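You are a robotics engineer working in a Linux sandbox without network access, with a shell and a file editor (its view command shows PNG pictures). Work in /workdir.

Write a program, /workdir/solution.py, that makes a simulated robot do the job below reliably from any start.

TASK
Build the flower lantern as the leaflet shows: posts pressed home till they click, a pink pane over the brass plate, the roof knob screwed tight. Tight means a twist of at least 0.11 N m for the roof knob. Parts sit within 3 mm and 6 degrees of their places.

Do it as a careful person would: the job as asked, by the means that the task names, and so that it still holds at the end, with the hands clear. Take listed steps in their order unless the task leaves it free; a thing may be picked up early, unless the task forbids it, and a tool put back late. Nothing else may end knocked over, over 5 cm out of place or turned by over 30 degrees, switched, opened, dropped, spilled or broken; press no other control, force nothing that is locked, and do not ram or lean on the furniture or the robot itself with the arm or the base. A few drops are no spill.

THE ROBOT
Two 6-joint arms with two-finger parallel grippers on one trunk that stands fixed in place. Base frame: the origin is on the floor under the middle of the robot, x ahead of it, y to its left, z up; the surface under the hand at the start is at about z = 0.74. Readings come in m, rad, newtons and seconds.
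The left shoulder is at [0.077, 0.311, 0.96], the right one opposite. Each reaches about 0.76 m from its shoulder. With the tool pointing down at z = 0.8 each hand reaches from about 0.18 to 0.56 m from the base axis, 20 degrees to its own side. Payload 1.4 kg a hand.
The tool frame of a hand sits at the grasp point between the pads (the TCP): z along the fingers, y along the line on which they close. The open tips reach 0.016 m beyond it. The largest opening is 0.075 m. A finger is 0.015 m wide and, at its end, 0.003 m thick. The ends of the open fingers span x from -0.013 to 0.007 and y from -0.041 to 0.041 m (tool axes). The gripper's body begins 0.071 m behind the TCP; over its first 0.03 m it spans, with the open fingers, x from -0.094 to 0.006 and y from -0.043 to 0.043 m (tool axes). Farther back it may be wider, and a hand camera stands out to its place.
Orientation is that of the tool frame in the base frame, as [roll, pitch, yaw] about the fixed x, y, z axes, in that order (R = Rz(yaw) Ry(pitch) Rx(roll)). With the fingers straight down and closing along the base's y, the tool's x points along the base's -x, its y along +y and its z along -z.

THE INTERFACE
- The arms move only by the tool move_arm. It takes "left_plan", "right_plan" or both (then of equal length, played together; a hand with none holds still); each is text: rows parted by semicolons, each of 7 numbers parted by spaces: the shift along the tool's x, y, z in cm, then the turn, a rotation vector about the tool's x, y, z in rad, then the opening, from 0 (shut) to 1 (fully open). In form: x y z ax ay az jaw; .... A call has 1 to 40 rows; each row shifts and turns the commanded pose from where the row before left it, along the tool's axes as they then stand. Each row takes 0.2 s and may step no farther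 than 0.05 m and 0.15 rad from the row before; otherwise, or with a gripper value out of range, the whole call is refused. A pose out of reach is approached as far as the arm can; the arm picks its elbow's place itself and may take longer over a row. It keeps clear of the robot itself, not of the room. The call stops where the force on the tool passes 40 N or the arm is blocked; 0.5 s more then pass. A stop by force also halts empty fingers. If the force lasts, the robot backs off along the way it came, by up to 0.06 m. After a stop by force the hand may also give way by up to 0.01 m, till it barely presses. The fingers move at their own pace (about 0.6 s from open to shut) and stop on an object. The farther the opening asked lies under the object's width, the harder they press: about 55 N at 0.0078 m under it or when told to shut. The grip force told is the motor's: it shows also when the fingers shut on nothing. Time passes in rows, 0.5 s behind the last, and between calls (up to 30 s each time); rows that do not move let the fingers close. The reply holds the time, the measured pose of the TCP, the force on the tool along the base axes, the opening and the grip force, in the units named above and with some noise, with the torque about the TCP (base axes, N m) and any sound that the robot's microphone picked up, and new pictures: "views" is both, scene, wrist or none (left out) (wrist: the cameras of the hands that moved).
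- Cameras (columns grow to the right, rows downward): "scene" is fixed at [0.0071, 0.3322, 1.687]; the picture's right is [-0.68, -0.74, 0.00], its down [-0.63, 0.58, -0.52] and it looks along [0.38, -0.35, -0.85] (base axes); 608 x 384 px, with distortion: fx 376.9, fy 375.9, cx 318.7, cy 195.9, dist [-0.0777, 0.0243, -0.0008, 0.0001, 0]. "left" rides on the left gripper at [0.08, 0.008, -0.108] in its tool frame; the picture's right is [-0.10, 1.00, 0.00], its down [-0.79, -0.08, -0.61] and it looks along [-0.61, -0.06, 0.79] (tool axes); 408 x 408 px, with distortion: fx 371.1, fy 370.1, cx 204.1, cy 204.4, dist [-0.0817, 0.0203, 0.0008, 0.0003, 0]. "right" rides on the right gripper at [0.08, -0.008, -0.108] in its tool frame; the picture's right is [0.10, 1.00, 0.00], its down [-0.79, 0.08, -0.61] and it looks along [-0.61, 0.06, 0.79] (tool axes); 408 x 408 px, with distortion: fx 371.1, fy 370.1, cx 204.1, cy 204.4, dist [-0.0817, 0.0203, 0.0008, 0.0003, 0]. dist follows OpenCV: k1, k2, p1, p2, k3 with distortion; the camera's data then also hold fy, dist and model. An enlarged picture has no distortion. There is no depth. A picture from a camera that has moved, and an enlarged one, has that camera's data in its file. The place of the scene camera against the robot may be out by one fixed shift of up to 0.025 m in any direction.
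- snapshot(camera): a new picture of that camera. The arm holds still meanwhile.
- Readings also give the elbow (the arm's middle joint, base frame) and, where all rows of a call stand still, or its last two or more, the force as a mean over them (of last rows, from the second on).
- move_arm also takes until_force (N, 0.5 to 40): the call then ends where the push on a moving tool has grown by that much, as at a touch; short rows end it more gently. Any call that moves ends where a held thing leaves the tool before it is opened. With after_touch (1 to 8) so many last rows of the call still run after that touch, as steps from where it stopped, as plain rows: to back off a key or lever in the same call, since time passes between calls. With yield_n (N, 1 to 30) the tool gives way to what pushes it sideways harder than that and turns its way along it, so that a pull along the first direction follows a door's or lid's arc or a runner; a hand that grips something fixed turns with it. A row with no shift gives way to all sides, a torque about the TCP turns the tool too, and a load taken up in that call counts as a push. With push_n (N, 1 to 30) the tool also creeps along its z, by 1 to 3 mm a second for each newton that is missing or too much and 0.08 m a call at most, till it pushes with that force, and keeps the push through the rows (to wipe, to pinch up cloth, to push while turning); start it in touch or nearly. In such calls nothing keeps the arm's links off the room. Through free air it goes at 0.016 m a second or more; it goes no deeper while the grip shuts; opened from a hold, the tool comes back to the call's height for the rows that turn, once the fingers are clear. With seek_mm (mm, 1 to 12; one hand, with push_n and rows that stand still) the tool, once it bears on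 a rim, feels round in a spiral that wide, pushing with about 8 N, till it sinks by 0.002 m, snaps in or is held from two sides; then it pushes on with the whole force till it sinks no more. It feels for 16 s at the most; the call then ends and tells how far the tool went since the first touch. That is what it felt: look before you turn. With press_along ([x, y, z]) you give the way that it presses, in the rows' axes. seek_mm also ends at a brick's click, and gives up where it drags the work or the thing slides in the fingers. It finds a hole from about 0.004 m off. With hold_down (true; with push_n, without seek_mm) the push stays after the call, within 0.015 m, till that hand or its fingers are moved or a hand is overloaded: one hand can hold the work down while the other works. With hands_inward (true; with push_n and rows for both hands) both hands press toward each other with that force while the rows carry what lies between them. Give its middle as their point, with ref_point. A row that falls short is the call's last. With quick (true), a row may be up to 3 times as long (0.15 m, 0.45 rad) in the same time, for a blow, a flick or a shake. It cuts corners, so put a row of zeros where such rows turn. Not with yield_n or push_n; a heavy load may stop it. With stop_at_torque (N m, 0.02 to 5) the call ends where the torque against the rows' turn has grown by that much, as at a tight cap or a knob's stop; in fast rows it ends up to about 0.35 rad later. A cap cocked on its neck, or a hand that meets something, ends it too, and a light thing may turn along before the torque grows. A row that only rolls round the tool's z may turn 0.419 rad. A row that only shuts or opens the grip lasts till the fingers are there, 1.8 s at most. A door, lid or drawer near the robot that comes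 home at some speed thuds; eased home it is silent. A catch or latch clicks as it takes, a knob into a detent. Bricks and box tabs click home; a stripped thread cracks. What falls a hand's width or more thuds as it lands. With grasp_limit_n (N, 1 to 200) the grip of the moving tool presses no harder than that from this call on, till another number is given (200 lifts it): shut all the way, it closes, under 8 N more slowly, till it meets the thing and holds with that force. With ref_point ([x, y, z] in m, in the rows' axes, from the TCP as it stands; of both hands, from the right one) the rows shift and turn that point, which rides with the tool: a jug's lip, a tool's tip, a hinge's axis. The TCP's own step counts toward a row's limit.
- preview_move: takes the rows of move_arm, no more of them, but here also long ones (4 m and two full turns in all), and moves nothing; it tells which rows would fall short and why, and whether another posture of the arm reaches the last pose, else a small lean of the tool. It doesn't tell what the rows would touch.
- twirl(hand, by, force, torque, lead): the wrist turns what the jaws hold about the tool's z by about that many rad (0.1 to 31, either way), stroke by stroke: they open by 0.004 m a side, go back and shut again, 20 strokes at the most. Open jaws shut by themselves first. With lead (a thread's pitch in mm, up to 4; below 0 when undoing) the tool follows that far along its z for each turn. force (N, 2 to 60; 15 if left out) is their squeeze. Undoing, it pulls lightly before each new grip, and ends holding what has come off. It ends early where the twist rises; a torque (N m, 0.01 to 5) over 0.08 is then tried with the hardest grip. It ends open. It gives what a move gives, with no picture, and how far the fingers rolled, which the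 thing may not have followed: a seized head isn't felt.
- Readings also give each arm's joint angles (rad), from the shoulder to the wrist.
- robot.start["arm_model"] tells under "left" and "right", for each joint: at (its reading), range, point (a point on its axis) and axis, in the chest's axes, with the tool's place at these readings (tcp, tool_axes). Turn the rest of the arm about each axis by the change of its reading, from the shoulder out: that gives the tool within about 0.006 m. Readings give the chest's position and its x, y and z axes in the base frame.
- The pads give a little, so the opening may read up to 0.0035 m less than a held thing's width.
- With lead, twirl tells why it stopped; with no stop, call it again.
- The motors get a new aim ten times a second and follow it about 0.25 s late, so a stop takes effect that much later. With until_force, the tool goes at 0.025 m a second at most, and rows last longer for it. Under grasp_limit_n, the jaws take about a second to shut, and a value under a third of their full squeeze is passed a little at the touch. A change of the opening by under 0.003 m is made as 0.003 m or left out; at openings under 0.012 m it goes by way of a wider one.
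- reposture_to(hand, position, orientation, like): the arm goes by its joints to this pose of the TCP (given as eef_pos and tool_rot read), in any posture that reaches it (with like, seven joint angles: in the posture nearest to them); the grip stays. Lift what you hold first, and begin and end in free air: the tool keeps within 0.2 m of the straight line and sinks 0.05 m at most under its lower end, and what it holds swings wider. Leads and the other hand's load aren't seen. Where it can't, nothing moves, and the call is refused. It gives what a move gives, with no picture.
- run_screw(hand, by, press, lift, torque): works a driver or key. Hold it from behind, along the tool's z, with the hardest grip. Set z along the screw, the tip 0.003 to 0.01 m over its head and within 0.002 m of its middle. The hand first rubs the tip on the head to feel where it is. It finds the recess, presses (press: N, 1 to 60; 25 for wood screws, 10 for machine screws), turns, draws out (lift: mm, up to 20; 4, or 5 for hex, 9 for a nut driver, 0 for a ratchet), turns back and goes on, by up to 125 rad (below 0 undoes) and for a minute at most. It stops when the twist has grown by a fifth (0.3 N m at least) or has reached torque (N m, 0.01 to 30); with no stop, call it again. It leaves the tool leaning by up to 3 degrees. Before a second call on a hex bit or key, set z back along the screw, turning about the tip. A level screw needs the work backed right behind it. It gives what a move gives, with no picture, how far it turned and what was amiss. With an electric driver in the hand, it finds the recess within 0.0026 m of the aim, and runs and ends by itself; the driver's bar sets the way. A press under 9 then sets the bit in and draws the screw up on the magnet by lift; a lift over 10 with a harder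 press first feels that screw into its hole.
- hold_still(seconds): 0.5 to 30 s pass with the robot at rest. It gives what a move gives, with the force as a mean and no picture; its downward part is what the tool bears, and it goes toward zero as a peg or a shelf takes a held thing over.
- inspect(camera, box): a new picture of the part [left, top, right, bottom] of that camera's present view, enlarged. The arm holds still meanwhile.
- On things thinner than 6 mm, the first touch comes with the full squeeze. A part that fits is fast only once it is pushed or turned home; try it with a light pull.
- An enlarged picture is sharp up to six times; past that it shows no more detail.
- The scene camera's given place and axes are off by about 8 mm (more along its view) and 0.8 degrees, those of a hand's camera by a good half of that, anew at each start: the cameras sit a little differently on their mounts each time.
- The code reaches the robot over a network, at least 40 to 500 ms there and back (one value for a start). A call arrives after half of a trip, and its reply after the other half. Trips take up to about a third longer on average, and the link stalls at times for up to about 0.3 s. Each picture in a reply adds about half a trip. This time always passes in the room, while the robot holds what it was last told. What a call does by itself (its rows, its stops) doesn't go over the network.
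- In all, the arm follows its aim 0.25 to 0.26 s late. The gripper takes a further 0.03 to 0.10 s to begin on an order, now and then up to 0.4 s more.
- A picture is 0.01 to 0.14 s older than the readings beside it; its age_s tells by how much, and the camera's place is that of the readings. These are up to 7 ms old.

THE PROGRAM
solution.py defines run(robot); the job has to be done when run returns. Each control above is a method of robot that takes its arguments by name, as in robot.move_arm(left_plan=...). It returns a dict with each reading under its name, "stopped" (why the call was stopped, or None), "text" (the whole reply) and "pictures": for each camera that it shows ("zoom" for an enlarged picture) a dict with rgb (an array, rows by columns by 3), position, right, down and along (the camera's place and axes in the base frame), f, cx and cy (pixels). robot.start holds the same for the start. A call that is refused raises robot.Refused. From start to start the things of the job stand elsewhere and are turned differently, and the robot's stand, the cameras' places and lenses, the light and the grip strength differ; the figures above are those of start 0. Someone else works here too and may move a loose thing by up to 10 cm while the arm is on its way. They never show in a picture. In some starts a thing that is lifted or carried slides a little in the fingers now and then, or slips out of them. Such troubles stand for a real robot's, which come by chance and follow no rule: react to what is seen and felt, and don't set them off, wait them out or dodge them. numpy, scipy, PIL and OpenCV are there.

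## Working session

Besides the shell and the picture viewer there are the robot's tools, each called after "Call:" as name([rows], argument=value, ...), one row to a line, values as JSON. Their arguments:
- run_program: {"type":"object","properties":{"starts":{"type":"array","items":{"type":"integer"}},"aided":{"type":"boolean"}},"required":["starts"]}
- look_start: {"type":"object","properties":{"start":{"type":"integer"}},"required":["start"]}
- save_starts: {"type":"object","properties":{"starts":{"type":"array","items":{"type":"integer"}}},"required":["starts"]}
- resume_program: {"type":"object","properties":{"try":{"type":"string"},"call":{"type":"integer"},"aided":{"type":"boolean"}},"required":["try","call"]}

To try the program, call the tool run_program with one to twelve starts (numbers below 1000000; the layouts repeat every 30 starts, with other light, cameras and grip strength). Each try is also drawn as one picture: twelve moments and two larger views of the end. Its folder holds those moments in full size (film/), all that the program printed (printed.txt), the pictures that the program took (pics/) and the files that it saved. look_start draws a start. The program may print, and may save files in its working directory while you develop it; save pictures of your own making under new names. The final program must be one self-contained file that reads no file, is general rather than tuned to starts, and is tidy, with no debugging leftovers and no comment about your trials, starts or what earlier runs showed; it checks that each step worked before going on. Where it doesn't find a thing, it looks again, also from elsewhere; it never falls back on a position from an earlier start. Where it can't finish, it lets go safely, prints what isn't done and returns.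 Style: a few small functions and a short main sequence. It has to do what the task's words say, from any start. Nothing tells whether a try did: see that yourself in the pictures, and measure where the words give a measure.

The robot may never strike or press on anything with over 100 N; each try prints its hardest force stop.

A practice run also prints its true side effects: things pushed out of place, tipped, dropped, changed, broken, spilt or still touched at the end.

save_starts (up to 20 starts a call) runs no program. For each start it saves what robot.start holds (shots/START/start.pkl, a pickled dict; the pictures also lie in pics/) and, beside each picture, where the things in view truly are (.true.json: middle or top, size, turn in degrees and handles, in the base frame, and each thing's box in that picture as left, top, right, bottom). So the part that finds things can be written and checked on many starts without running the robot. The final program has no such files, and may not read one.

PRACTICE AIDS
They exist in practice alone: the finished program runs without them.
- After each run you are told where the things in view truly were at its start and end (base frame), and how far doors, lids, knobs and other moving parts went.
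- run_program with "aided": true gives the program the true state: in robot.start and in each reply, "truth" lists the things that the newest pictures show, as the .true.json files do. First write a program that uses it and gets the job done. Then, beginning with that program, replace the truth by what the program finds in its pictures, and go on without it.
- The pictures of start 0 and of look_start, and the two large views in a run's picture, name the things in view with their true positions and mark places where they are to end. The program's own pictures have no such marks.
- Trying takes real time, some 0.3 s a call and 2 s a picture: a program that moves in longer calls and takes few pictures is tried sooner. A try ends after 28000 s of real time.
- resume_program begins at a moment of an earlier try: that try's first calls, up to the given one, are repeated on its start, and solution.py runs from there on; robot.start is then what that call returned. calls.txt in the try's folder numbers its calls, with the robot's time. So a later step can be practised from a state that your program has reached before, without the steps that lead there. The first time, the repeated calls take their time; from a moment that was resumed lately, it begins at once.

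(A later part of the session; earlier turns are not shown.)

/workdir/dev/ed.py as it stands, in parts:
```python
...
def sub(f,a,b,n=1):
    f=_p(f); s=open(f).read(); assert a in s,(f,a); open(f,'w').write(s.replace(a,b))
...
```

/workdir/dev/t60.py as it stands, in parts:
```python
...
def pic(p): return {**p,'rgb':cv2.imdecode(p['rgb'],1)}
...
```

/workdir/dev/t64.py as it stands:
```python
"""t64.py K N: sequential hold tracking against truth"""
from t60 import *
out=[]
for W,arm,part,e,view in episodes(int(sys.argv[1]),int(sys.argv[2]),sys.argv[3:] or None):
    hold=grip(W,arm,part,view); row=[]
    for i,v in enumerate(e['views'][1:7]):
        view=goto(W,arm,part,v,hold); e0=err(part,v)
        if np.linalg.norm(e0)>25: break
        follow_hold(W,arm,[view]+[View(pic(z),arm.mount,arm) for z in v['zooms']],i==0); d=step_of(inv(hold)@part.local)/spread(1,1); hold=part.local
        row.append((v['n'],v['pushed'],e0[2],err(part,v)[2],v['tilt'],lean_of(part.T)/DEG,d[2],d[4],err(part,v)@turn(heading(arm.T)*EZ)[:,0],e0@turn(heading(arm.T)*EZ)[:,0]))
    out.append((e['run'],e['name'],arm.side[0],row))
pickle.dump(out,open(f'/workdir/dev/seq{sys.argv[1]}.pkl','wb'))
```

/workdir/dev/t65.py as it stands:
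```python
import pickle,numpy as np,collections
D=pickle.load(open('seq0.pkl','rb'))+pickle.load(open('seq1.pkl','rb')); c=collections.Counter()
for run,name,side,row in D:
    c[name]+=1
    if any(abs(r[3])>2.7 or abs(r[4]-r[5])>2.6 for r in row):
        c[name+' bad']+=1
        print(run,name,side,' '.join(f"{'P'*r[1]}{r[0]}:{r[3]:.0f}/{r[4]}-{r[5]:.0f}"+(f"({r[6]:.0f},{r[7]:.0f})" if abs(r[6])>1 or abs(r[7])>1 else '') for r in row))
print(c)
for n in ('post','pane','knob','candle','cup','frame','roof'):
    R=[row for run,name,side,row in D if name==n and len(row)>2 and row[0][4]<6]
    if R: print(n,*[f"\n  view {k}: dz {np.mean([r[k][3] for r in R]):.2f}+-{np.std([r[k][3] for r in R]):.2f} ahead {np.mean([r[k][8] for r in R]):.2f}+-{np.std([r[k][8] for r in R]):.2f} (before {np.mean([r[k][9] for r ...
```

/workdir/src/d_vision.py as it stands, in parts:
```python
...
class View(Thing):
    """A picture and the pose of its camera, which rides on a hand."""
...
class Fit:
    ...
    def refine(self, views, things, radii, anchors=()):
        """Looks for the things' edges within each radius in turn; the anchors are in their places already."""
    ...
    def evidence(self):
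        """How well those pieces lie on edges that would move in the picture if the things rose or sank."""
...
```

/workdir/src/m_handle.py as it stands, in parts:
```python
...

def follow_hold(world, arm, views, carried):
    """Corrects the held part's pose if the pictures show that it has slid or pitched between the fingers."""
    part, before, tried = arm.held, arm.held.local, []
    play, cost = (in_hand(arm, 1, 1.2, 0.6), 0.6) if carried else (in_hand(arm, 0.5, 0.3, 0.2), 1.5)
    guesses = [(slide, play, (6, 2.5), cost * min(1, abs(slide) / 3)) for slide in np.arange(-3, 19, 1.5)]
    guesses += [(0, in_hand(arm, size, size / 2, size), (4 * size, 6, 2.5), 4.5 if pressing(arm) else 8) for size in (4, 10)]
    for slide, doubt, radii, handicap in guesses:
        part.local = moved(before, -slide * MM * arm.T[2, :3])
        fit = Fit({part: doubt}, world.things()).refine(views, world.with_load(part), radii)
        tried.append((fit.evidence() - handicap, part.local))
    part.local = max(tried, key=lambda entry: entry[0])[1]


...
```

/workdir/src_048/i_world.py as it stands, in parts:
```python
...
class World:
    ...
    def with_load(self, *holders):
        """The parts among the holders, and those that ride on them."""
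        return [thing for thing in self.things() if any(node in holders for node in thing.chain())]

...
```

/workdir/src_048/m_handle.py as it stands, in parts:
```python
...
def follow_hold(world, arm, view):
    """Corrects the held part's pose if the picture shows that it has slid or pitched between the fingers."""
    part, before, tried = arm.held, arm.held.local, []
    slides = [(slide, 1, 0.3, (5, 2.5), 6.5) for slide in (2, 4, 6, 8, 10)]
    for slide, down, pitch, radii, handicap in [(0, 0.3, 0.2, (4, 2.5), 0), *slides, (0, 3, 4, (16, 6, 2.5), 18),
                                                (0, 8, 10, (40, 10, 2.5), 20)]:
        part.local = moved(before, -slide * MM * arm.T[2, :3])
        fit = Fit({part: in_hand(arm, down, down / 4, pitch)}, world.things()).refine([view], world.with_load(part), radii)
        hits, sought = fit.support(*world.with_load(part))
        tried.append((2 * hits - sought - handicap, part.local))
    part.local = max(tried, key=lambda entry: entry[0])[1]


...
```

```bash
cd /workdir/dev; python3 - <<'E'
from ed import *
sub('m_handle.py','def follow_hold(world, arm, views, carried):\n    """Corrects the held part\'s pose if the pictures show that','def follow_hold(world, arm, view, carried):\n    """Corrects the held part\'s pose if the picture shows that')
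sub('m_handle.py','refine(views, world.with_load(part), radii)\n        tried.append((fit.evidence()','refine([view], world.with_load(part), radii)\n        tried.append((fit.evidence()')
sub('m_handle.py','cost * min(1, abs(slide) / 3))','cost * min(1, slide / 3) if slide > 0 else -slide / 2)')
sub('t64.py',"follow_hold(W,arm,[view]+[View(pic(z),arm.mount,arm) for z in v['zooms']],i==0)","follow_hold(W,arm,view,i==0)")
sub('t64.py',"e['views'][1:7]","e['views'][:7]")
E
(OMP_NUM_THREADS=1 python3 t64.py 0 2 & OMP_NUM_THREADS=1 python3 t64.py 1 2; wait); python3 t65.py | grep -v "^04.* knob r\|^04.* cup r"; grep -h "seek_mm" ../runs/04[4-8]*/log.txt | cut -c1-260 | head -20
```

```text
048_start89 post l 180:-5/15-1(-13,0) 185:-6/15-1 195:10/15-0(-16,0) 200:11/15-0 208:9/14-0 P211:10/15-0
043_start62 post l 318:3/0-0 322:3/0-0 P325:0/0-0(3,0)
043_start65 pane r 317:2/1-1 321:2/1-1 326:2/1-1 P330:2/1-1 P333:3/1-1 P336:2/1-1 P340:3/1-1
043_start65 pane r 356:-2/1-0(-2,0) 361:-2/1-0 369:-3/1-0 376:-2/1-0 P380:-2/1-0 P383:-3/1-0 P387:-2/1-0
044_start64 knob l 595:-0/65-0
044_start64 knob l 636:2/90-0(-1,0)
044_start85 post r 146:1/0-1 150:0/0-0 154:0/0-0 P157:-0/1-5(1,5) P169:-1/1-5 P173:-4/1-5(3,-0) P176:-6/0-5(2,0)
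044_start90 pane r 335:-3/1-0(-8,0) 338:-2/1-0(-1,0) 346:-3/1-0 354:-1/1-0 P358:-2/1-0 P362:-1/1-0 P365:-2/1-0
044_start90 pane r 456:-2/3-1 458:-2/5-1 461:-2/5-1 464:-2/5-1 467:-2/6-1 P471:-4/6-1 P480:-3/1-5
048_start83 pane r 378:-0/1-1 381:1/1-0 385:0/1-0 P389:0/0-0 P392:1/1-0 P396:0/0-0 P400:5/0-0(-4,-0)
Counter({'post': 143, 'pane': 129, 'knob': 75, 'base': 35, 'roof': 35, 'candle': 33, 'cup': 32, 'frame': 30, 'knob bad': 10, 'pane bad': 5, 'cup bad': 4, 'post bad': 3})
post 
  view 0: dz -0.07+-0.69 ahead 0.01+-0.90 (before -0.27+-0.86) lean -0.16 
  view 2: dz -0.07+-0.67 ahead 0.39+-0.80 (before 0.40+-0.80) lean 0.01
pane 
  view 0: dz 0.13+-0.77 ahead -0.07+-0.65 (before -0.09+-0.69) lean -0.03 
  view 2: dz -0.01+-0.78 ahead 0.19+-0.67 (before 0.17+-0.67) lean 0.04
knob 
  view 0: dz 0.28+-0.52 ahead 0.74+-0.60 (before 0.80+-0.88) lean -0.80 
  view 2: dz 0.31+-0.55 ahead 0.06+-0.67 (before 0.05+-0.68) lean -0.50
candle 
  view 0: dz -0.22+-0.59 ahead -0.14+-0.58 (before -0.33+-0.59) lean -0.10 
  view 2: dz -0.29+-0.55 ahead 0.28+-0.47 (before 0.28+-0.47) lean -0.48
cup 
  view 0: dz -0.04+-0.95 ahead -0.76+-1.33 (before -1.09+-1.29) lean -0.36 
  view 2: dz 0.05+-1.04 ahead -0.43+-1.18 (before -0.42+-1.18) lean -0.19
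frame 
  view 0: dz 0.16+-0.42 ahead -0.10+-0.60 (before 0.04+-0.60) lean 0.05 
  view 2: dz -0.08+-0.60 ahead 0.07+-0.55 (before 0.08+-0.56) lean 0.17
roof 
  view 0: dz 0.02+-0.37 ahead -0.35+-0.43 (before -0.31+-0.43) lean 0.10 
  view 2: dz -0.08+-0.37 ahead 0.08+-0.40 (before 0.04+-0.43) lean 0.20
    c143 move_arm {'push_n': 5, 'seek_mm': 4} the left tool went since the first touch: [-0.0007, 0.0001, -0.0078] | stopped in row 5 (left hand): it sank and bears again, or is held from two sides; the commanded pose is now the measured one
    c198 move_arm {'push_n': 5, 'seek_mm': 4} the left tool went since the first touch: [-0.0008, 0.0018, -0.0009] | heard: snap | stopped in row 5 (left hand): it sank and bears again, or is held from two sides; the commanded pose is now the mea
    c230 move_arm {'push_n': 5, 'seek_mm': 4} the left tool went since the first touch: [0.0003, 0.0001, 0.0]
    c271 move_arm {'push_n': 5, 'seek_mm': 4} the left tool went since the first touch: [-0.0002, -0.0001, 0.0]
    c795 move_arm {'push_n': 5, 'seek_mm': 4} the right tool went since the first touch: [0.0034, -0.0035, 0.0003]
    c809 move_arm {'push_n': 5, 'seek_mm': 4} the right tool went since the first touch: [0.0039, 0.0034, -0.001]
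    c828 move_arm {'push_n': 5, 'seek_mm': 4} the right tool went since the first touch: [0.0052, -0.0027, -0.0008]
    c850 move_arm {'push_n': 5, 'seek_mm': 4} the right tool went since the first touch: [0.0021, -0.0038, 0.0004]
    c931 move_arm {'push_n': 5, 'seek_mm': 4} the left tool went since the first touch: [-0.004, 0.0012, 0.0002]
    c285 move_arm {'push_n': 5, 'seek_mm': 4} the left tool went since the first touch: [-0.0007, 0.0011, -0.0008] | heard: snap | stopped in row 5 (left hand): it sank and bears again, or is held from two sides; the commanded pose is now the mea
    c368 move_arm {'push_n': 5, 'seek_mm': 4} the left tool went since the first touch: [0.0004, 0.0004, -0.0002]
    c391 move_arm {'push_n': 5, 'seek_mm': 4} the left tool went since the first touch: [0.0001, -0.0003, 0.0001]
    c131 move_arm {'push_n': 5, 'seek_mm': 4} the left tool went since the first touch: [-0.0032, 0.0057, -0.0135] | stopped in row 5 (left hand): it sank and bears again, or is held from two sides; the commanded pose is now the measured one
    c305 move_arm {'push_n': 5, 'seek_mm': 4} the right tool went since the first touch: [-0.0008, -0.0003, -0.0008] | heard: snap | stopped in row 5 (right hand): it sank and bears again, or is held from two sides; the commanded pose is now the 
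    c307 move_arm {'push_n': 5, 'seek_mm': 4} the left tool went since the first touch: [0.0002, 0.0001, -0.0009] | heard: snap | stopped in row 5 (left hand): it sank and bears again, or is held from two sides; the commanded pose is now the meas
    c256 move_arm {'push_n': 5, 'seek_mm': 4} the left tool went since the first touch: [0.0003, -0.0003, -0.0072] | stopped in row 5 (left hand): it sank and bears again, or is held from two sides; the commanded pose is now the measured one
    c222 move_arm {'push_n': 5, 'seek_mm': 4} the left tool went since the first touch: [0.0002, -0.0008, -0.0004]
    c246 move_arm {'push_n': 5, 'seek_mm': 4} the left tool went since the first touch: [0.0018, -0.0002, -0.0077] | stopped in row 5 (left hand): it sank and bears again, or is held from two sides; the commanded pose is now the measured one
    c424 move_arm {'push_n': 5, 'seek_mm': 4} the left tool went since the first touch: [-0.0015, -0.0021, -0.0087] | stopped in row 5 (left hand): it sank and bears again, or is held from two sides; the commanded pose is now the measured one
    c75 move_arm {'push_n': 5, 'seek_mm': 4} the left tool went since the first touch: [-0.0013, 0.0003, -0.0041]
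```

```bash
cd /workdir/dev; for f in ../runs/04[4-8]*/log.txt; do grep -A1 -B1 "seek_mm" $f | grep -v "^--" | sed 's/the [a-z]* tool went since the first touch//; s/stopped in row.*/STOP/; s/move_arm {.*}//' | paste - - - | cut -c1-190 | sed "s|^|$(basename $(dirname $f) | cut -c2-3,10-) |"; done | head -30; echo; grep -h "SAID" ../runs/0[34]*/log.txt | sed 's/ c [0-9]*$//' | sort | uniq -c | sort -rn | head -40; ls -d ../runs/0[34]* | wc -l
```

```text
4568   aligned 0.5,0.1,12.9,0.0,0.0,-0.3 -3.1,3.2,-0.4	    c143  : [-0.0007, 0.0001, -0.0078] | STOP	  pushed 5 3.3,-1.2,0.2,0.7,-2.2,-0.7 -2.0,1.4,2.6
4568   aligned -0.7,0.3,12.8,0.1,0.1,-0.1 2.3,-1.7,0.9	    c198  : [-0.0008, 0.0018, -0.0009] | heard: snap | STOP	  pushed 5 0.9,0.5,-0.0,1.6,-2.0,0.3 9.7,-6.5,1.5
4568   aligned -0.3,-0.4,13.7,-0.0,0.1,-0.2 -4.7,5.2,-1.0	    c230  : [0.0003, 0.0001, 0.0]	  pushed 5 2.5,-1.9,0.1,0.2,-1.0,-0.4 -1.5,5.4,6.6
4568   aligned -0.4,0.2,12.8,0.1,0.1,0.0 -1.1,1.2,1.0	    c271  : [-0.0002, -0.0001, 0.0]	  pushed 5 -0.1,-0.3,-0.0,0.5,0.1,-0.6 3.2,-2.9,8.4
4790   aligned -0.5,0.2,9.4,-0.3,0.3,0.1 2.4,0.6,-0.3	    c795  : [0.0034, -0.0035, 0.0003]	  pushed 5 -0.1,-3.8,7.1,-1.5,-3.7,1.9 4.4,-0.1,7.2
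4790   aligned -0.4,0.3,9.6,-0.2,-0.2,-0.2 4.3,-0.2,-1.2	    c809  : [0.0039, 0.0034, -0.001]	  pushed 5 6.5,-2.3,5.8,0.6,-3.7,2.8 2.2,-1.5,8.1
4790   aligned -0.0,-0.2,9.3,-0.1,-0.1,-0.3 4.4,0.6,-2.5	    c828  : [0.0052, -0.0027, -0.0008]	  pushed 5 0.5,-5.2,6.7,0.1,-4.6,2.3 5.3,1.9,3.5
4790   aligned 0.6,-0.4,10.5,-0.1,-0.2,0.2 -2.3,0.4,-3.7	    c850  : [0.0021, -0.0038, 0.0004]	  pushed 5 2.0,-3.1,7.2,-1.9,-5.2,3.2 4.7,-1.8,8.3
4790   aligned -0.3,0.0,9.7,-0.2,0.1,-0.2 3.9,-3.8,-1.4	    c931  : [-0.004, 0.0012, 0.0002]	  pushed 5 -5.2,-4.1,0.8,-5.6,-1.3,0.6 4.3,-4.2,2.7
4870   aligned -0.3,-0.5,11.9,-0.1,-0.0,0.2 -1.4,2.4,-2.0	    c285  : [-0.0007, 0.0011, -0.0008] | heard: snap | STOP	  pushed 5 -1.0,0.3,-0.1,1.6,-0.3,0.6 -4.4,5.9,-1.0
4876   aligned -0.6,-0.6,11.7,-0.1,0.1,-0.1 -0.6,0.8,-2.0	    c368  : [0.0004, 0.0004, -0.0002]	  pushed 5 1.8,-0.5,8.4,-0.1,-0.9,1.1 0.9,-1.1,9.5
4876   aligned 0.7,-0.0,12.5,0.1,-0.1,-0.1 3.6,-3.3,0.1	    c391  : [0.0001, -0.0003, 0.0001]	  pushed 5 1.2,-1.6,0.1,0.2,0.1,-0.4 -2.2,3.7,6.3
4879   aligned -0.1,-0.7,17.9,-0.1,-0.2,0.0 -1.8,0.9,-0.8	    c131  : [-0.0032, 0.0057, -0.0135] | STOP	  pushed 5 0.2,1.7,0.9,-0.8,-2.9,0.0 -2.4,2.2,3.6
4879   aligned 0.4,-0.5,12.7,-0.2,-0.2,-0.1 -1.2,-0.6,-0.7	    c305  : [-0.0008, -0.0003, -0.0008] | heard: snap | STOP	  pushed 5 -0.2,-0.5,-0.3,0.3,0.4,-0.0 -1.3,-0.5,-1.4
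4881   aligned -0.4,-0.2,11.3,0.1,0.0,0.0 1.2,-1.2,0.9	    c307  : [0.0002, 0.0001, -0.0009] | heard: snap | STOP	  pushed 5 -0.7,-0.4,0.2,-0.0,0.1,-0.0 3.9,-6.1,2.9
4884   aligned -0.5,-0.2,11.6,0.0,0.0,-0.3 -2.6,3.5,-1.6	    c256  : [0.0003, -0.0003, -0.0072] | STOP	  pushed 5 -0.9,-0.5,2.2,0.1,0.3,-0.0 3.6,-5.9,4.4
4886   aligned -0.4,-0.4,11.3,-0.1,0.1,-0.1 5.6,-5.0,2.5	    c222  : [0.0002, -0.0008, -0.0004]	  pushed 5 3.2,0.1,9.3,1.1,-2.2,-1.5 -5.3,4.9,5.1
4886   aligned -0.4,-0.1,11.8,0.1,0.1,0.3 2.8,-2.4,0.2	    c246  : [0.0018, -0.0002, -0.0077] | STOP	  pushed 5 0.1,-0.1,0.8,-0.8,0.1,0.3 1.3,-1.6,2.8
4886   aligned -0.1,-0.5,11.9,-0.1,0.1,-0.1 -2.9,3.3,-2.4	    c424  : [-0.0015, -0.0021, -0.0087] | STOP	  pushed 5 2.6,-1.4,0.5,1.3,-0.1,-0.2 0.8,0.0,2.5
4890   aligned 0.2,0.2,9.3,0.0,0.1,0.0 -6.0,6.3,-0.4	    c75  : [-0.0013, 0.0003, -0.0041]	  pushed 5 -2.2,1.0,0.8,-0.3,-1.2,-0.0 -2.1,2.0,5.6

     30   SAID The lantern is built.
      6   SAID Trying again, as the pane jammed on its way down.
      6   SAID Trying again, as no arm can bring the post to its place.
      4   SAID Trying again, as the post does not sit in its place.
      4   SAID Trying again, as the post did not go into its place.
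      3   SAID Trying again, as the right arm found no free way.
      3   SAID Trying again, as the pane found nothing to stand on.
      3   SAID Trying again, as the knob is not where it was.
      3   SAID Trying again, as the knob is not on its stud.
      3   SAID Trying again, as the candle was not found.
      3   SAID Trying again, as no arm can bring the knob to its place.
      2   SAID Trying again, as the roof is not where it was.
      2   SAID Trying again, as the left arm found no free way.
      2   SAID Trying again, as the knob or the roof has come out of its place.
      2   SAID Trying again, as the cup is not where it was.
      2   SAID Trying again, as the candle is not where it was.
      2   SAID Trying again, as the base is not where it was.
      2   SAID Stopped, as the pane jammed on its way down. Not done: panes, frame and roof, knob.
      2   SAID Stopped, as no arm can bring the post to its place. Not done: posts, panes, frame and roof, knob.
      2   SAID ##### finding the parts c 0 cpu 0 real 0
      2   SAID   SAID ##### finding the parts c 0 cpu 0 real 0 c 0
      2   SAID   SAID   SAID ##### finding the parts c 0 cpu 0 real 0 c 0 c 0
      2   SAID   SAID   SAID   SAID ##### finding the parts c 0 cpu 0 real 0 c 0 c 0 c 0
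      2   SAID   SAID   SAID   SAID   SAID ##### finding the parts c 0 cpu 0 real 0 c 0 c 0 c 0 c 0
      2   SAID   SAID   SAID   SAID   SAID   SAID ##### finding the parts c 0 cpu 0 real 0 c 0 c 0 c 0 c 0 c 0
      2   SAID   SAID   SAID   SAID   SAID   SAID   SAID ##### finding the parts c 0 cpu 0 real 0 c 0 c 0 c 0 c 0 c 0 c 0
      2   SAID   SAID   SAID   SAID   SAID   SAID   SAID   SAID ##### finding the parts c 0 cpu 0 real 0 c 0 c 0 c 0 c 0 c 0 c 0 c 0
      2   SAID   SAID   SAID   SAID   SAID   SAID   SAID   SAID   SAID ##### finding the parts c 0 cpu 0 real 0 c 0 c 0 c 0 c 0 c 0 c 0 c 0 c 0
      2   SAID   SAID   SAID   SAID   SAID   SAID   SAID   SAID   SAID   SAID ##### finding the parts c 0 cpu 0 real 0 c 0 c 0 c 0 c 0 c 0 c 0 c 0 c 0 c 0
      2   SAID   SAID   SAID   SAID   SAID   SAID   SAID   SAID   SAID   SAID   SAID ##### finding the parts c 0 cpu 0 real 0 c 0 c 0 c 0 c 0 c 0 c 0 c 0 c 0 c 0 c 0
      2   SAID   SAID   SAID   SAID   SAID   SAID   SAID   SAID   SAID   SAID   SAID   SAID ##### finding the parts c 0 cpu 0 real 0 c 0 c 0 c 0 c 0 c 0 c 0 c 0 c 0 c 0 c 0 c 0
      2   SAID   SAID   SAID   SAID   SAID   SAID   SAID   SAID   SAID   SAID   SAID   SAID   SAID ##### finding the parts c 0 cpu 0 real 0 c 0 c 0 c 0 c 0 c 0 c 0 c 0 c 0 c 0 c 0 c 0 c 0
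      2   SAID   SAID   SAID   SAID   SAID   SAID   SAID   SAID   SAID   SAID   SAID   SAID   SAID   SAID ##### finding the parts c 0 cpu 0 real 0 c 0 c 0 c 0 c 0 c 0 c 0 c 0 c 0 c 0 c 0 c 0 c 0 c 0
      2   SAID   SAID   SAID   SAID   SAID   SAID   SAID   SAID   SAID   SAID   SAID   SAID   SAID   SAID   SAID ##### finding the parts c 0 cpu 0 real 0 c 0 c 0 c 0 c 0 c 0 c 0 c 0 c 0 c 0 c 0 c 0 c 0 c 0 c 0
      2   SAID   SAID   SAID   SAID   SAID   SAID   SAID   SAID   SAID   SAID   SAID   SAID   SAID   SAID   SAID   SAID ##### finding the parts c 0 cpu 0 real 0 c 0 c 0 c 0 c 0 c 0 c 0 c 0 c 0 c 0 c 0 c 0 c 0 c 0 c 0 c 0
      2   SAID   SAID   SAID   SAID   SAID   SAID   SAID   SAID   SAID   SAID   SAID   SAID   SAID   SAID   SAID   SAID   SAID ##### finding the parts c 0 cpu 0 real 0 c 0 c 0 c 0 c 0 c 0 c 0 c 0 c 0 c 0 c 0 c 0 c 0 c 0 c 0 c 0 c 0
      2   SAID   SAID   SAID   SAID   SAID   SAID   SAID   SAID   SAID   SAID   SAID   SAID   SAID   SAID   SAID   SAID   SAID   SAID ##### finding the parts c 0 cpu 0 real 0 c 0 c 0 c 0 c 0 c 0 c 0 c 0 c 0 c 0 c 0 c 0 c 0 c 0 c 0 c 0 c 0 c 0
      2   SAID   SAID   SAID   SAID   SAID   SAID   SAID   SAID   SAID   SAID   SAID   SAID   SAID   SAID   SAID   SAID   SAID   SAID   SAID ##### finding the parts c 0 cpu 0 real 0 c 0 c 0 c 0 c 0 c 0 c 0 c 0 c 0 c 0 c 0 c 0 c 0 c 0 c 0 c 0 c 0 c 0 c 0
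      2   SAID   SAID   SAID   SAID   SAID   SAID   SAID   SAID   SAID   SAID   SAID   SAID   SAID   SAID   SAID   SAID   SAID   SAID   SAID   SAID ##### finding the parts c 0 cpu 0 real 0 c 0 c 0 c 0 c 0 c 0 c 0 c 0 c 0 c 0 c 0 c 0 c 0 c 0 c 0 c 0 c 0 c 0 c 0 c 0
      2   SAID   SAID   SAID   SAID   SAID   SAID   SAID   SAID   SAID   SAID   SAID   SAID   SAID   SAID   SAID   SAID   SAID   SAID   SAID   SAID   SAID ##### finding the parts c 0 cpu 0 real 0 c 0 c 0 c 0 c 0 c 0 c 0 c 0 c 0 c 0 c 0 c 0 c 0 c 0 c 0 c 0 c 0 c 0 c 0 c 0 c 0
74
```

```bash
cd /workdir && wc -l src/*.py && cat src/m_handle.py
```

```text
   87 src/a_geom.py
  129 src/b_shape.py
  151 src/c_kit.py
  196 src/d_vision.py
   68 src/e_grid.py
  110 src/f_chain.py
  128 src/g_arm.py
   98 src/h_parts.py
  112 src/i_world.py
  201 src/k_plan.py
  214 src/l_find.py
  330 src/m_handle.py
   83 src/n_job.py
 1907 total


# ---------------------------------------------------------------- handling

LEAD, SNUG, TIGHT = 1 * MM / (2 * np.pi), 0.14, 0.21


def pick(world, arm, part, grasp, rise):
    """Looks at the part from close by, takes it and lifts it, unless the hand turns out to have no way in."""
    opening = min(part.width + GAP, OPEN)
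    for _ in range(3):
        way_in, before = approach(world, arm, part.T @ grasp, opening, part, part.T), part.local
        if way_in is None:
            return False
        views = [] if in_sight(world, arm, way_in, part) else look_closely(world, part, 1)
        arm.jaw = opening
        travel(world, arm, way_in)
        if world.settle(views + world.look(arm).views, part, part.nearby()) < (0.3 if part.found_again else 0.5):
            part.local = before
            raise Trouble(f"the {part.name} is not where it was", part)
        if span(before, part.local) < 6 * MM:
            break
    arm.go(moved(part.T @ grasp, 2 * MM * EZ), stride=0.012)
    arm.steer(part.T @ grasp, within=0.7 * MM)
    arm.grip(0)
    if abs(arm.opening - part.width + 1.2 * MM) > min(3.5 * MM, 0.4 * part.width):
        raise Trouble(f"the {part.name} was not caught", part)
    views, arm.held = world.look(arm).views, part
    part.hand_to(arm)
    centred = moved(part.local, -(part.local @ grasp)[1, 3] * EY)
    world.settle(views, part, [(centred, in_hand(arm, 0.7, 1.5, 1), 8, 0)])
    arm.go(moved(arm.T, rise * EZ), stride=0.015)
    return True


def in_hand(arm, down, ahead, pitch):
    """The covariance of the held part's pose, if it may have slid down or ahead, or pitched between the pads."""
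    pads = inv(arm.held.T) @ pose(apply(arm.T, 8 * MM * EZ), turn(heading(arm.T) * EZ))
    R, p = pads[:3, :3], pads[:3, 3]
    J = np.block([[R, np.cross(p, R.T).T], [np.zeros((3, 3)), R]]) * spread([ahead, 0.3, down], [0.3, pitch, 0.3])
    return J @ J.T


def follow_hold(world, arm, view, carried):
    """Corrects the held part's pose if the picture shows that it has slid or pitched between the fingers."""
    part, before, tried = arm.held, arm.held.local, []
    play, cost = (in_hand(arm, 1, 1.2, 0.6), 0.6) if carried else (in_hand(arm, 0.5, 0.3, 0.2), 1.5)
    guesses = [(slide, play, (6, 2.5), cost * min(1, slide / 3) if slide > 0 else -slide / 2) for slide in np.arange(-3, 19, 1.5)]
    guesses += [(0, in_hand(arm, size, size / 2, size), (4 * size, 6, 2.5), 4.5 if pressing(arm) else 8) for size in (4, 10)]
    for slide, doubt, radii, handicap in guesses:
        part.local = moved(before, -slide * MM * arm.T[2, :3])
        fit = Fit({part: doubt}, world.things()).refine([view], world.with_load(part), radii)
        tried.append((fit.evidence() - handicap, part.local))
    part.local = max(tried, key=lambda entry: entry[0])[1]


def shiftable(world, view, seat):
    """How far the lantern, and the part that the seat is on, may have shifted, so far as the view can tell."""
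    free = {part: part.doubt([0.5, 0.5, 0.1], 0.05, 0.5) for part in seat.chain()[1:2]}
    free |= {world.base: world.base.doubt([1, 1, 0.01], 0.01, 1)}
    return {part: doubt * (1 if len(view.visible(part, world.things())) > 15 else 0.02) for part, doubt in free.items()}


def watch(world, arm, seat, close=True):
    """Measures the held part against the lantern."""
    part, view = arm.held, arm.view()
    follow_hold(world, arm, view)
    free = shiftable(world, view, seat) | {part: in_hand(arm, 0.3, 0.05, 0.3)}
    fit, base = world.look(arm, free, part if close else None, radius=8, view=view), world.base
    if close and seat.holder is base:
        shifts = [(moved(base.local, 1.5 * MM * np.r_[way, 0]), free[base], 3, 0.03) for way in ROUND[::4]]
        world.settle(fit.views, base, [(base.local, free[base], 3, 0), *shifts])
    return fit


def offset(part, seat):
    """How far the part's foot is beside its place, at the worst, and how high above it."""
    off = apply(part.T, part.foot) - apply(part.nearest_turn(seat.T), part.foot)
    return np.abs(off[:, :2] @ seat.T[:2, :2]).max(), off[:, 2].mean()


def over(arm, seat, height):
    """The hand's pose that holds its part at that height over the seat."""
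    return moved(arm.held.nearest_turn(seat.T), height * EZ) @ inv(arm.held.local)


def align(world, arm, seat, height):
    part = arm.held
    for slack in np.linspace(0.6, 1.0, 4) * MM:
        arm.steer(over(arm, seat, height), apply(part.local, part.foot))
        watch(world, arm, seat)
        beside, above = offset(part, seat)
        if beside < slack and above > height - 1.5 * MM:
            return


def push_down(arm, force, seconds, **options):
    way = arm.reading_for(moved(arm.T, -0.02 * EZ))[:3, 3] - arm.reading[:3, 3]
    arm.send(arm.still(round(seconds / 0.2)), push_n=force, press_along=list(unit(way) @ arm.reading[:3, :3]), **options)


def pressing(arm):
    return arm.force[2] > 4.5


def enter(world, arm, seat, way_in=2.5 * MM):
    """Gets the part's foot into the mouth of its seat."""
    part = arm.held
    for attempt in range(5):
        align(world, arm, seat, seat.depth + 2.5 * MM)
        push_down(arm, 5, 1, **{"seek_mm": 4} if attempt and part not in world.panes else {})
        watch(world, arm, seat, close=False)
        above = offset(part, seat)[1] - seat.depth
        if above < -way_in or part.clicked:
            return
        if pressing(arm):
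            sight = apply(part.T, part.foot).mean(0) - (arm.T @ arm.mount)[:3, 3]
            part.local = inv(arm.T) @ moved(part.T, -(above + 0.5 * MM) / sight[2] * sight)
        ease(arm)
        arm.go(moved(arm.T, 3 * MM * EZ))
    raise Trouble(f"the {part.name} did not go into its place", world.base, seat.holder, part)


def sink(world, arm, seat):
    """Lowers the part in its guides till it stands."""
    part = arm.held
    for force in (5, 5, 5, 5, 8, 8):
        height = offset(part, seat)[1]
        if height > 15 * MM and arm.force[2] > 12:
            arm.go(over(arm, seat, seat.depth + 8 * MM), stride=0.012)
            raise Trouble(f"the {part.name} jammed on its way down", world.base, part)
        elif height > 15 * MM:
            arm.steer(over(arm, seat, max(height - 30 * MM, 8 * MM)), within=0.8 * MM)
            watch(world, arm, seat, close=False)
        elif part.clicked or height < 4 * MM and pressing(arm):
            return
        elif height < -10 * MM:
            raise Trouble(f"the {part.name} found nothing to stand on", world.base, seat.holder, part)
        else:
            push_down(arm, force, 0.8 + max(height, 0) / 0.008)


def ease(arm):
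    """Takes the pressure off."""
    for _ in range(4):
        if arm.force[2] > 3.5:
            arm.go(moved(arm.T, (arm.force[2] - 1) / 3000 * EZ))


def draw_back(world, arm, part):
    back = approach(world, arm, arm.T, arm.jaw, part, part.T)
    arm.go(moved(arm.T, -0.04 * arm.T[:3, 2]) if back is None else back, stride=0.012)


def let_go(arm):
    ease(arm)
    arm.grip(arm.forget().width + GAP)


def release(world, arm, seat):
    """Lets go, draws back, and sees how the part stands and that those fitted before it are still there."""
    part = arm.held
    let_go(arm)
    draw_back(world, arm, part)
    view = arm.view()
    world.look(arm, shiftable(world, view, seat), radius=8, view=view)
    part.hand_to(seat.holder)
    beside = inv(seat.T) @ part.T
    level = seat.local @ upright(*beside[:2, 3], 0, yaw_of(beside))
    proud = 1 if part in world.posts else 0.1
    guesses = [(level, part.doubt([2, 2, proud], 0.1, 2), 12, 0), (part.local, part.doubt(3, 3, 3), 12, 0.12)]
    if world.settle([view], part, guesses if lean_of(seat.T) < 10 * DEG else part.nearby()) < 0.35:
        raise Trouble(f"the {part.name} is not where it was put", *world.with_load(part))
    for other in world.with_load(world.base, part):
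        if other not in (world.base, part) and world.lacks(view, other):
            raise Trouble(f"the {other.name} has come out of its place", other)


def press_home(world, post, seat):
    """Takes the post anew with the wrist straight above it, and pushes harder and harder till it clicks."""
    arm, grasp, _, _ = next_move(world, post, seat, 0, holds([[42], [56], [72]], [15, 10, 20]))
    if arm.held or pick(world, arm, post, grasp, 0):
        start = arm.T
        for force in range(8, 33, 4):
            if not post.clicked and math.dist(arm.T[:2, 3], start[:2, 3]) < 4 * MM:
                push_down(arm, force, 1)
        release(world, arm, seat)
    if not post.clicked:
        raise Trouble("a post did not click", post)


def carry(world, part, seat, rise=0.02, last_holds=None):
    """Brings the part to just above its seat, putting it down on the way if need be; returns the arm that holds it."""
    for _ in range(7):
        arm, grasp, target, goal = next_move(world, part, seat, rise, last_holds or part.holds)
        if arm.held or pick(world, arm, part, grasp, rise):
            travel(world, arm, moved(goal, (target.depth + 8 * MM) * EZ) @ inv(part.local))
            fit = watch(world, arm, target, close=False)
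            for under in target.chain()[1:]:
                if fit.support(under)[1] > 40 and fit.share(under) < (0.15 if under.found_again else 0.3):
                    raise Trouble(f"the {under.name} is not where it was", world.base, under)
            if target is seat:
                return arm
            set_down(world, arm, target)
    raise Trouble(f"the {part.name} could not be brought to its place", part)


def set_down(world, arm, seat):
    if seat.depth:
        enter(world, arm, seat)
    else:
        arm.steer(over(arm, seat, 3 * MM), within=1.5 * MM)
    sink(world, arm, seat)
    release(world, arm, seat)


def roll(arm, knob, angle, step, **options):
    """Turns the hand about the knob's axis, following its thread; tells whether that was stopped."""
    axis, before = pose(knob.T[:3, 3]), swing_of(arm, arm.T)
    goals = [axis @ upright(0, 0, LEAD * a, a) @ inv(axis) @ arm.T
             for a in np.linspace(0, angle, 2 + int(abs(angle) / step))[1:]]
    stopped = arm.go(*goals, **options)
    if arm.jaw == 0:
        knob.local = moved(knob.local, LEAD * (swing_of(arm, arm.T) - before) * EZ)
    return bool(stopped)


def regrip(world, arm, knob, seat):
    """Opens, turns back, looks at the knob on its stud and takes it anew; returns the gap under it."""
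    arm.grip(knob.width + GAP)
    roll(arm, knob, seat.swing - swing_of(arm, arm.T), 10 * DEG)
    view = arm.view()
    free = shiftable(world, view, seat) | {world.roof: world.roof.doubt([0.5, 0.5, 0.1], 0.05, 2)}
    fit = world.look(arm, free | {knob: knob.doubt([0.1, 0.1, 0.5], 0.01, 0)}, view=view)
    if min(fit.share(knob), fit.share(world.roof)) < 0.4:
        raise Trouble("the knob or the roof has come out of its place", world.base, world.roof, knob)
    return knob.local[2, 3] - seat.local[2, 3]


def screw_on(world, seat):
    """Stands the knob on its stud and turns it, stroke by stroke, till it is down and a fresh grip finds it tight."""
    knob, grasp, down = world.knob, holds([[12]], [0])[0], False
    if knob.holder not in world.arms and math.dist(knob.T[:3, 3], seat.T[:3, 3]) < 10 * MM:
        arm = next_move(world, knob, seat, 0, [grasp])[0]
        if not pick(world, arm, knob, inv(knob.T) @ upright(*knob.T[:3, 3], bearing(arm, knob.T) + seat.swing) @ grasp, 0):
            raise NoWay("no hand can get at the knob", knob)
    else:
        arm = carry(world, knob, seat, last_holds=[grasp])
        enter(world, arm, seat, 1.2 * MM)
    arm.held, knob.holder, knob.local = None, seat.holder, moved(seat.local, offset(knob, seat)[1] * EZ)
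    for _ in range(22):
        if down:
            arm.go(moved(arm.T, -1.5 * MM * EZ))
            stopped = roll(arm, knob, -30 * DEG, 1.5 * DEG, stop_at_torque=TIGHT)
        else:
            stopped = roll(arm, knob, -seat.swing - swing_of(arm, arm.T), 10 * DEG, stop_at_torque=SNUG)
        gap = regrip(world, arm, knob, seat)
        if down and stopped and gap < 0.7 * MM:
            return draw_back(world, arm, knob)
        down = stopped and gap < 1.2 * MM
        arm.steer(upright(*knob.T[:3, 3], bearing(arm, knob.T) + seat.swing) @ grasp, within=0.6 * MM)
        arm.grip(0)
    raise Trouble("the knob is not tight", knob)


def in_place(part, seat):
    miss = inv(part.nearest_turn(seat.T)) @ part.T
    within = 3.5 * MM if seat.holder else 10 * MM
    return (not isinstance(part.holder, Arm) and np.linalg.norm(miss[:3, 3]) < within
            and np.linalg.norm(turn_vector(miss)) < 5 * DEG)


def put_in(world, part, seat, rise=0.02):
    """Puts the part on its seat, unless it is there, and sees that it is."""
    part.seat = seat
    if not in_place(part, seat):
        for other in [arm.held for arm in world.arms if arm.held not in (part, None)]:
            set_aside(world, other, other.T[:2, 3])
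        set_down(world, carry(world, part, seat, rise), seat)
    if not in_place(part, seat):
        raise Trouble(f"the {part.name} does not sit in its place", part)
    part.hand_to(seat.holder)
    part.fitted = bool(seat.holder)


def set_aside(world, part, near, suits=lambda place: True):
    """Stands the part on a free place that suits, if an arm can get at it."""
    for place in [place for place in free_places(world, part, near, 0.015) if suits(place)][:9:2]:
        with suppress(NoWay):
            seat = Seat(upright(*place), play=8)
            return set_down(world, carry(world, part, seat), seat)


def recover(world, doubted):
    """Finds the parts that are in doubt, and puts back those that have come out of their places in the lantern.

    One that a hand still holds is put down, to be taken anew.
    """
    held = [part for part in doubted if part.holder in world.arms]
    lying = [part for part in world.things() if part in doubted and part not in held]
    for part in lying:
        part.found_again = True
    for arm in free_arms(world, 0):
        for part in [part for part in lying if math.dist(arm.T[:3, 3], apply(part.T, part.centre)) < 0.07][:1]:
            arm.grip(max(part.width + GAP, arm.jaw))
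            draw_back(world, arm, part)
    search(world, lying, ROUNDS)
    for part in held:
        if part not in world.panes:
            set_aside(world, part, part.T[:2, 3])
            search(world, [] if part.holder else [part], ROUNDS)
    for part in lying + held:
        if part.fitted:
            put_in(world, part, part.seat)


def insist(world, step):
    """Takes the step; after a trouble, it looks anew and tries again."""
    troubles, doubted = [], set()
    while True:
        try:
            recover(world, doubted & set(world.things()))
            doubted.clear()
            return step(world)
        except Trouble as trouble:
            troubles.append(str(trouble))
            if troubles.count(str(trouble)) > 3 or len(troubles) > 9:
                raise
            doubted.update(trouble.parts)
            print(f"Trying again, as {trouble}.")
```

```bash
cd /workdir && cat src/h_parts.py src/n_job.py
```

```text
# ---------------------------------------------------------------- the parts

# Tints, as weights of the logarithms of red, green and blue.
BROWN, WHITE, PINK, BRASS = np.array([[1, -1.5, 0.5], [0, 0, 0.4], [1, -1, 0], [0, 1, -1]])
TILTS = (10, 0, 20, 30, -10, 40, -20, 50, -30, 60, 70)


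def hold(tilt, height, x=0, y=0, yaw=0, reach=7):
    """The hand's pose on a part, with the fingertips reaching beyond a point of it (mm and degrees)."""
    return hand_pose(np.array([x, y, height]) * MM, yaw * DEG, tilt * DEG) @ pose((reach - 16) * MM * EZ)


def holds(places, tilts=TILTS):
    """Holds at each tilt and place: how low on the part the fingertips come, then x, y and yaw."""
    return [hold(tilt, lowest + 7 * (np.cos(tilt * DEG) + abs(np.sin(tilt * DEG))), *place)
            for tilt in tilts for lowest, *place in places]


def tipping_holds(height):
    """Holds with which a part can be laid down or stood up."""
    return [hold(tilt, height, reach=reach) for reach in (8, 4)
            for tilt in (-40, 50, -50, 40, -130, 140, -140, 130, -80, 100, -170)]


class Part(Thing):
    """A part of the kit. It looks the same after each of `turns` equal turns about its upright.

    Its body is `width` wide between the fingers and `height` high; its `foot` points go into its seat first (mm).
    `tips` maps the angles at which it can rest tipped over to how much better it must fit them than upright.
    """

    def __init__(self, name, shape, turns, width, height, holds, tipping=(), tips=(), foot=((0, 0, 0),), local=None,
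                 tint=None):
        super().__init__(shape, local, name=name)
        self.turns, self.width, self.centre, self.foot = turns, width * MM, height / 2 * MM * EZ, np.array(foot) * MM
        self.holds, self.tipping, self.tips, self.tint = holds, list(tipping), dict(tips), tint
        self.clicked = self.fitted = self.found_again = False
        self.origin = self.seat = Seat(local)

    def turned(self, T):
        return [T @ upright(0, 0, 0, 2 * np.pi * k / self.turns) for k in range(self.turns)]

    def nearest_turn(self, T, like=None):
        """Of the poses that look like T, the one that is turned most like the part, or like another pose."""
        yaw = yaw_of(inv(T) @ (self.T if like is None else like))
        return T @ upright(0, 0, 0, yaw if self.turns > 4 else yaw - wrap(yaw, 2 * np.pi / self.turns))

    def tipped(self, degrees):
        """Its pose when it is tipped over by that much, resting on a level with its middle over the origin."""
        T = pose(R=turn(degrees * DEG * EY))
        return moved(T, -np.r_[apply(T, self.centre)[:2], apply(T, self.shape.middle)[:, 2].min()])

    def doubt(self, shift, lean, twist):
        """The covariance of its pose if it may have shifted along the board's axes, leant and turned (mm, degrees)."""
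        idle = self.turns > 4 and abs(self.T[2, 2]) > 0.8
        J = block_diag(*[self.T[:3, :3].T] * 2) * spread(shift, [lean, lean, 0.01 if idle else twist])
        return J @ J.T

    def nearby(self):
        """Guesses for its pose, if it may have shifted or leant a little."""
        shifts, doubt = np.r_[[[0, 0]], 3.5 * ROUND[::6], 8 * ROUND[::4]] * MM, self.doubt([3, 3, 0.5], 1.5, 3)
        return ([(moved(self.local, [x, y, 0]), doubt, 12, 4 * np.hypot(x, y)) for x, y in shifts]
                + [(self.local @ pose(R=turn(lean * DEG * EX)), doubt, 6, 0.02) for lean in (-2.5, 2.5)])

    def hand_to(self, holder):
        self.local, self.holder = inv(holder.T) @ self.T if holder else self.T, holder


class Seat(Thing):
    """A part's place, on another part or on the board, into which it goes down by `depth` (mm).

    The hand should come to it turned by `swing` from the way that its arm points, and reach `play` (mm) beyond it.
    """

    def __init__(self, local, holder=None, depth=0, swing=0, play=0):
        super().__init__(None, local, holder)
        self.depth, self.swing, self.play = depth * MM, swing, play * MM


def kit():
    posts = [Part("post", post_shape(), 4, 20, 110, holds([[56], [42], [72]]), tipping_holds(64), {90: 0.05},
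                  local=upright(0.06, 0.15 + 0.06 * k)) for k in range(4)]
    panes = [Part("pane", pane_shape(), 2, 3, 98, holds([[70, -8], [58, -18], [78], [82, 10]]),
                  foot=[[38, 0, 0], [-38, 0, 0]], local=upright(0.043, -0.15 - 0.06 * k)) for k in range(4)]
    base = Part("base", base_shape(), 1, 56, 24, holds([[25.5, 0, 0, yaw] for yaw in (0, 30, -30, 60, -60)]), local=np.eye(4))
    cup = Part("cup", cup_shape(), 24, 44, 20, holds([[8]]), tipping_holds(10), {90: 0.15, 180: 0.25})
    candle = Part("candle", candle_shape(), 24, 36, 44, holds([[21]]), tipping_holds(30), {90: 0.05}, tint=WHITE)
    frame = Part("frame", frame_shape(), 4, 29, 11, holds([[2, 0, 46.4], [2, 0, -46.4]]), foot=[[45, 45, 0], [45, -45, 0]])
    roof = Part("roof", roof_shape(), 4, 28, 62, holds([[44, 0, 0, yaw] for yaw in (0, 30, -30)]))
    knob = Part("knob", knob_shape(), 24, 28, 28, holds([[10]]), tipping_holds(18), {64: 0.15, 90: 0.15, 180: 0.06},
                tint=BROWN)
    return posts, panes, [base, cup, candle, frame, roof, knob]


def on_mat(points):
    return (np.abs(np.asarray(points)[..., :2] - MAT_MIDDLE) < MAT_HALF).all(-1)


# ---------------------------------------------------------------- the job

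def lay_knob_ready(world, site):
    """Stands the knob where the lantern will neither be in its way nor hide it."""
    def suits(place):
        return abs(place[1] - site[1]) > 0.15 and place[0] < -0.04

    if not (suits(world.knob.T[:2, 3]) and lean_of(world.knob.T) < 20 * DEG):
        set_aside(world, world.knob, site - [0, 0.2], suits)


def fit_cup_and_candle(world):
    put_in(world, world.cup, Seat(upright(0, 0, DECK), world.base, 6))
    put_in(world, world.candle, Seat(upright(0, 0, 4 * MM), world.cup, 16))


def bring_base_near(world):
    seat = choose_site(world)
    site = seat.T[:2, 3]
    for part in (world.roof, world.frame):
        if not vacant(world, site, 0.078, world.things(part)):
            set_aside(world, part, part.T[:2, 3], lambda place: np.abs(place - site).max() > 0.17)
    lay_knob_ready(world, site)
    put_in(world, world.base, seat, rise=0.012)
    lay_knob_ready(world, site)


def fit_posts(world):
    for post, (x, y) in zip(world.posts, [(1, -1), (1, 1), (-1, -1), (-1, 1)]):
        seat = Seat(upright(x * PITCH, y * PITCH, 14 * MM), world.base, 10)
        put_in(world, post, seat, rise=0.025)
        if not post.clicked:
            press_home(world, post, seat)


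def fit_panes(world):
    for pane, (x, y) in zip(world.panes, [(1, 0), (0, 1), (-1, 0), (0, -1)]):
        put_in(world, pane, Seat(upright(x * PITCH, y * PITCH, DECK, x * np.pi / 2), world.base, 98), rise=0.03)


def fit_frame_and_roof(world):
    lay_knob_ready(world, world.base.T[:2, 3])
    put_in(world, world.frame, Seat(upright(0, 0, 124 * MM), world.base, 8))
    put_in(world, world.roof, Seat(upright(0, 0, 4 * MM), world.frame, 7))


def fit_knob(world):
    seat = Seat(upright(0, 0, 61.6 * MM), world.roof, 8.4, swing=95 * DEG)
    world.knob.seat = seat
    screw_on(world, seat)


def stand_clear(world, arm):
    """Puts down what the hand still holds, and takes it out of the way."""
    if arm.held:
        with suppress(Trouble):
            set_aside(world, arm.held, arm.T[:2, 3])
    if part := arm.held:
        arm.go(moved(arm.T, -arm.T[2, 3] * EZ), until_force=8)
        let_go(arm)
        draw_back(world, arm, part)
    if arm.located:
        arm.go(*route(world, arm, arm.calibration.robot_on_board @ arm.home))


STEPS = {"finding the parts": survey, "cup and candle": fit_cup_and_candle, "setting the base near": bring_base_near,
         "posts": fit_posts, "panes": fit_panes, "frame and roof": fit_frame_and_roof, "knob": fit_knob}


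def run(robot):
    world, left = World(robot), list(STEPS)
    try:
        for name, step in STEPS.items():
            insist(world, step)
            left.remove(name)
        print("The lantern is built.")
    except (Trouble, robot.Refused) as trouble:
        print(f"Stopped, as {trouble}. Not done: {', '.join(left)}.")
    for arm in sorted(world.arms, key=lambda arm: not arm.held):
        with suppress(Trouble, robot.Refused):
            stand_clear(world, arm)
```

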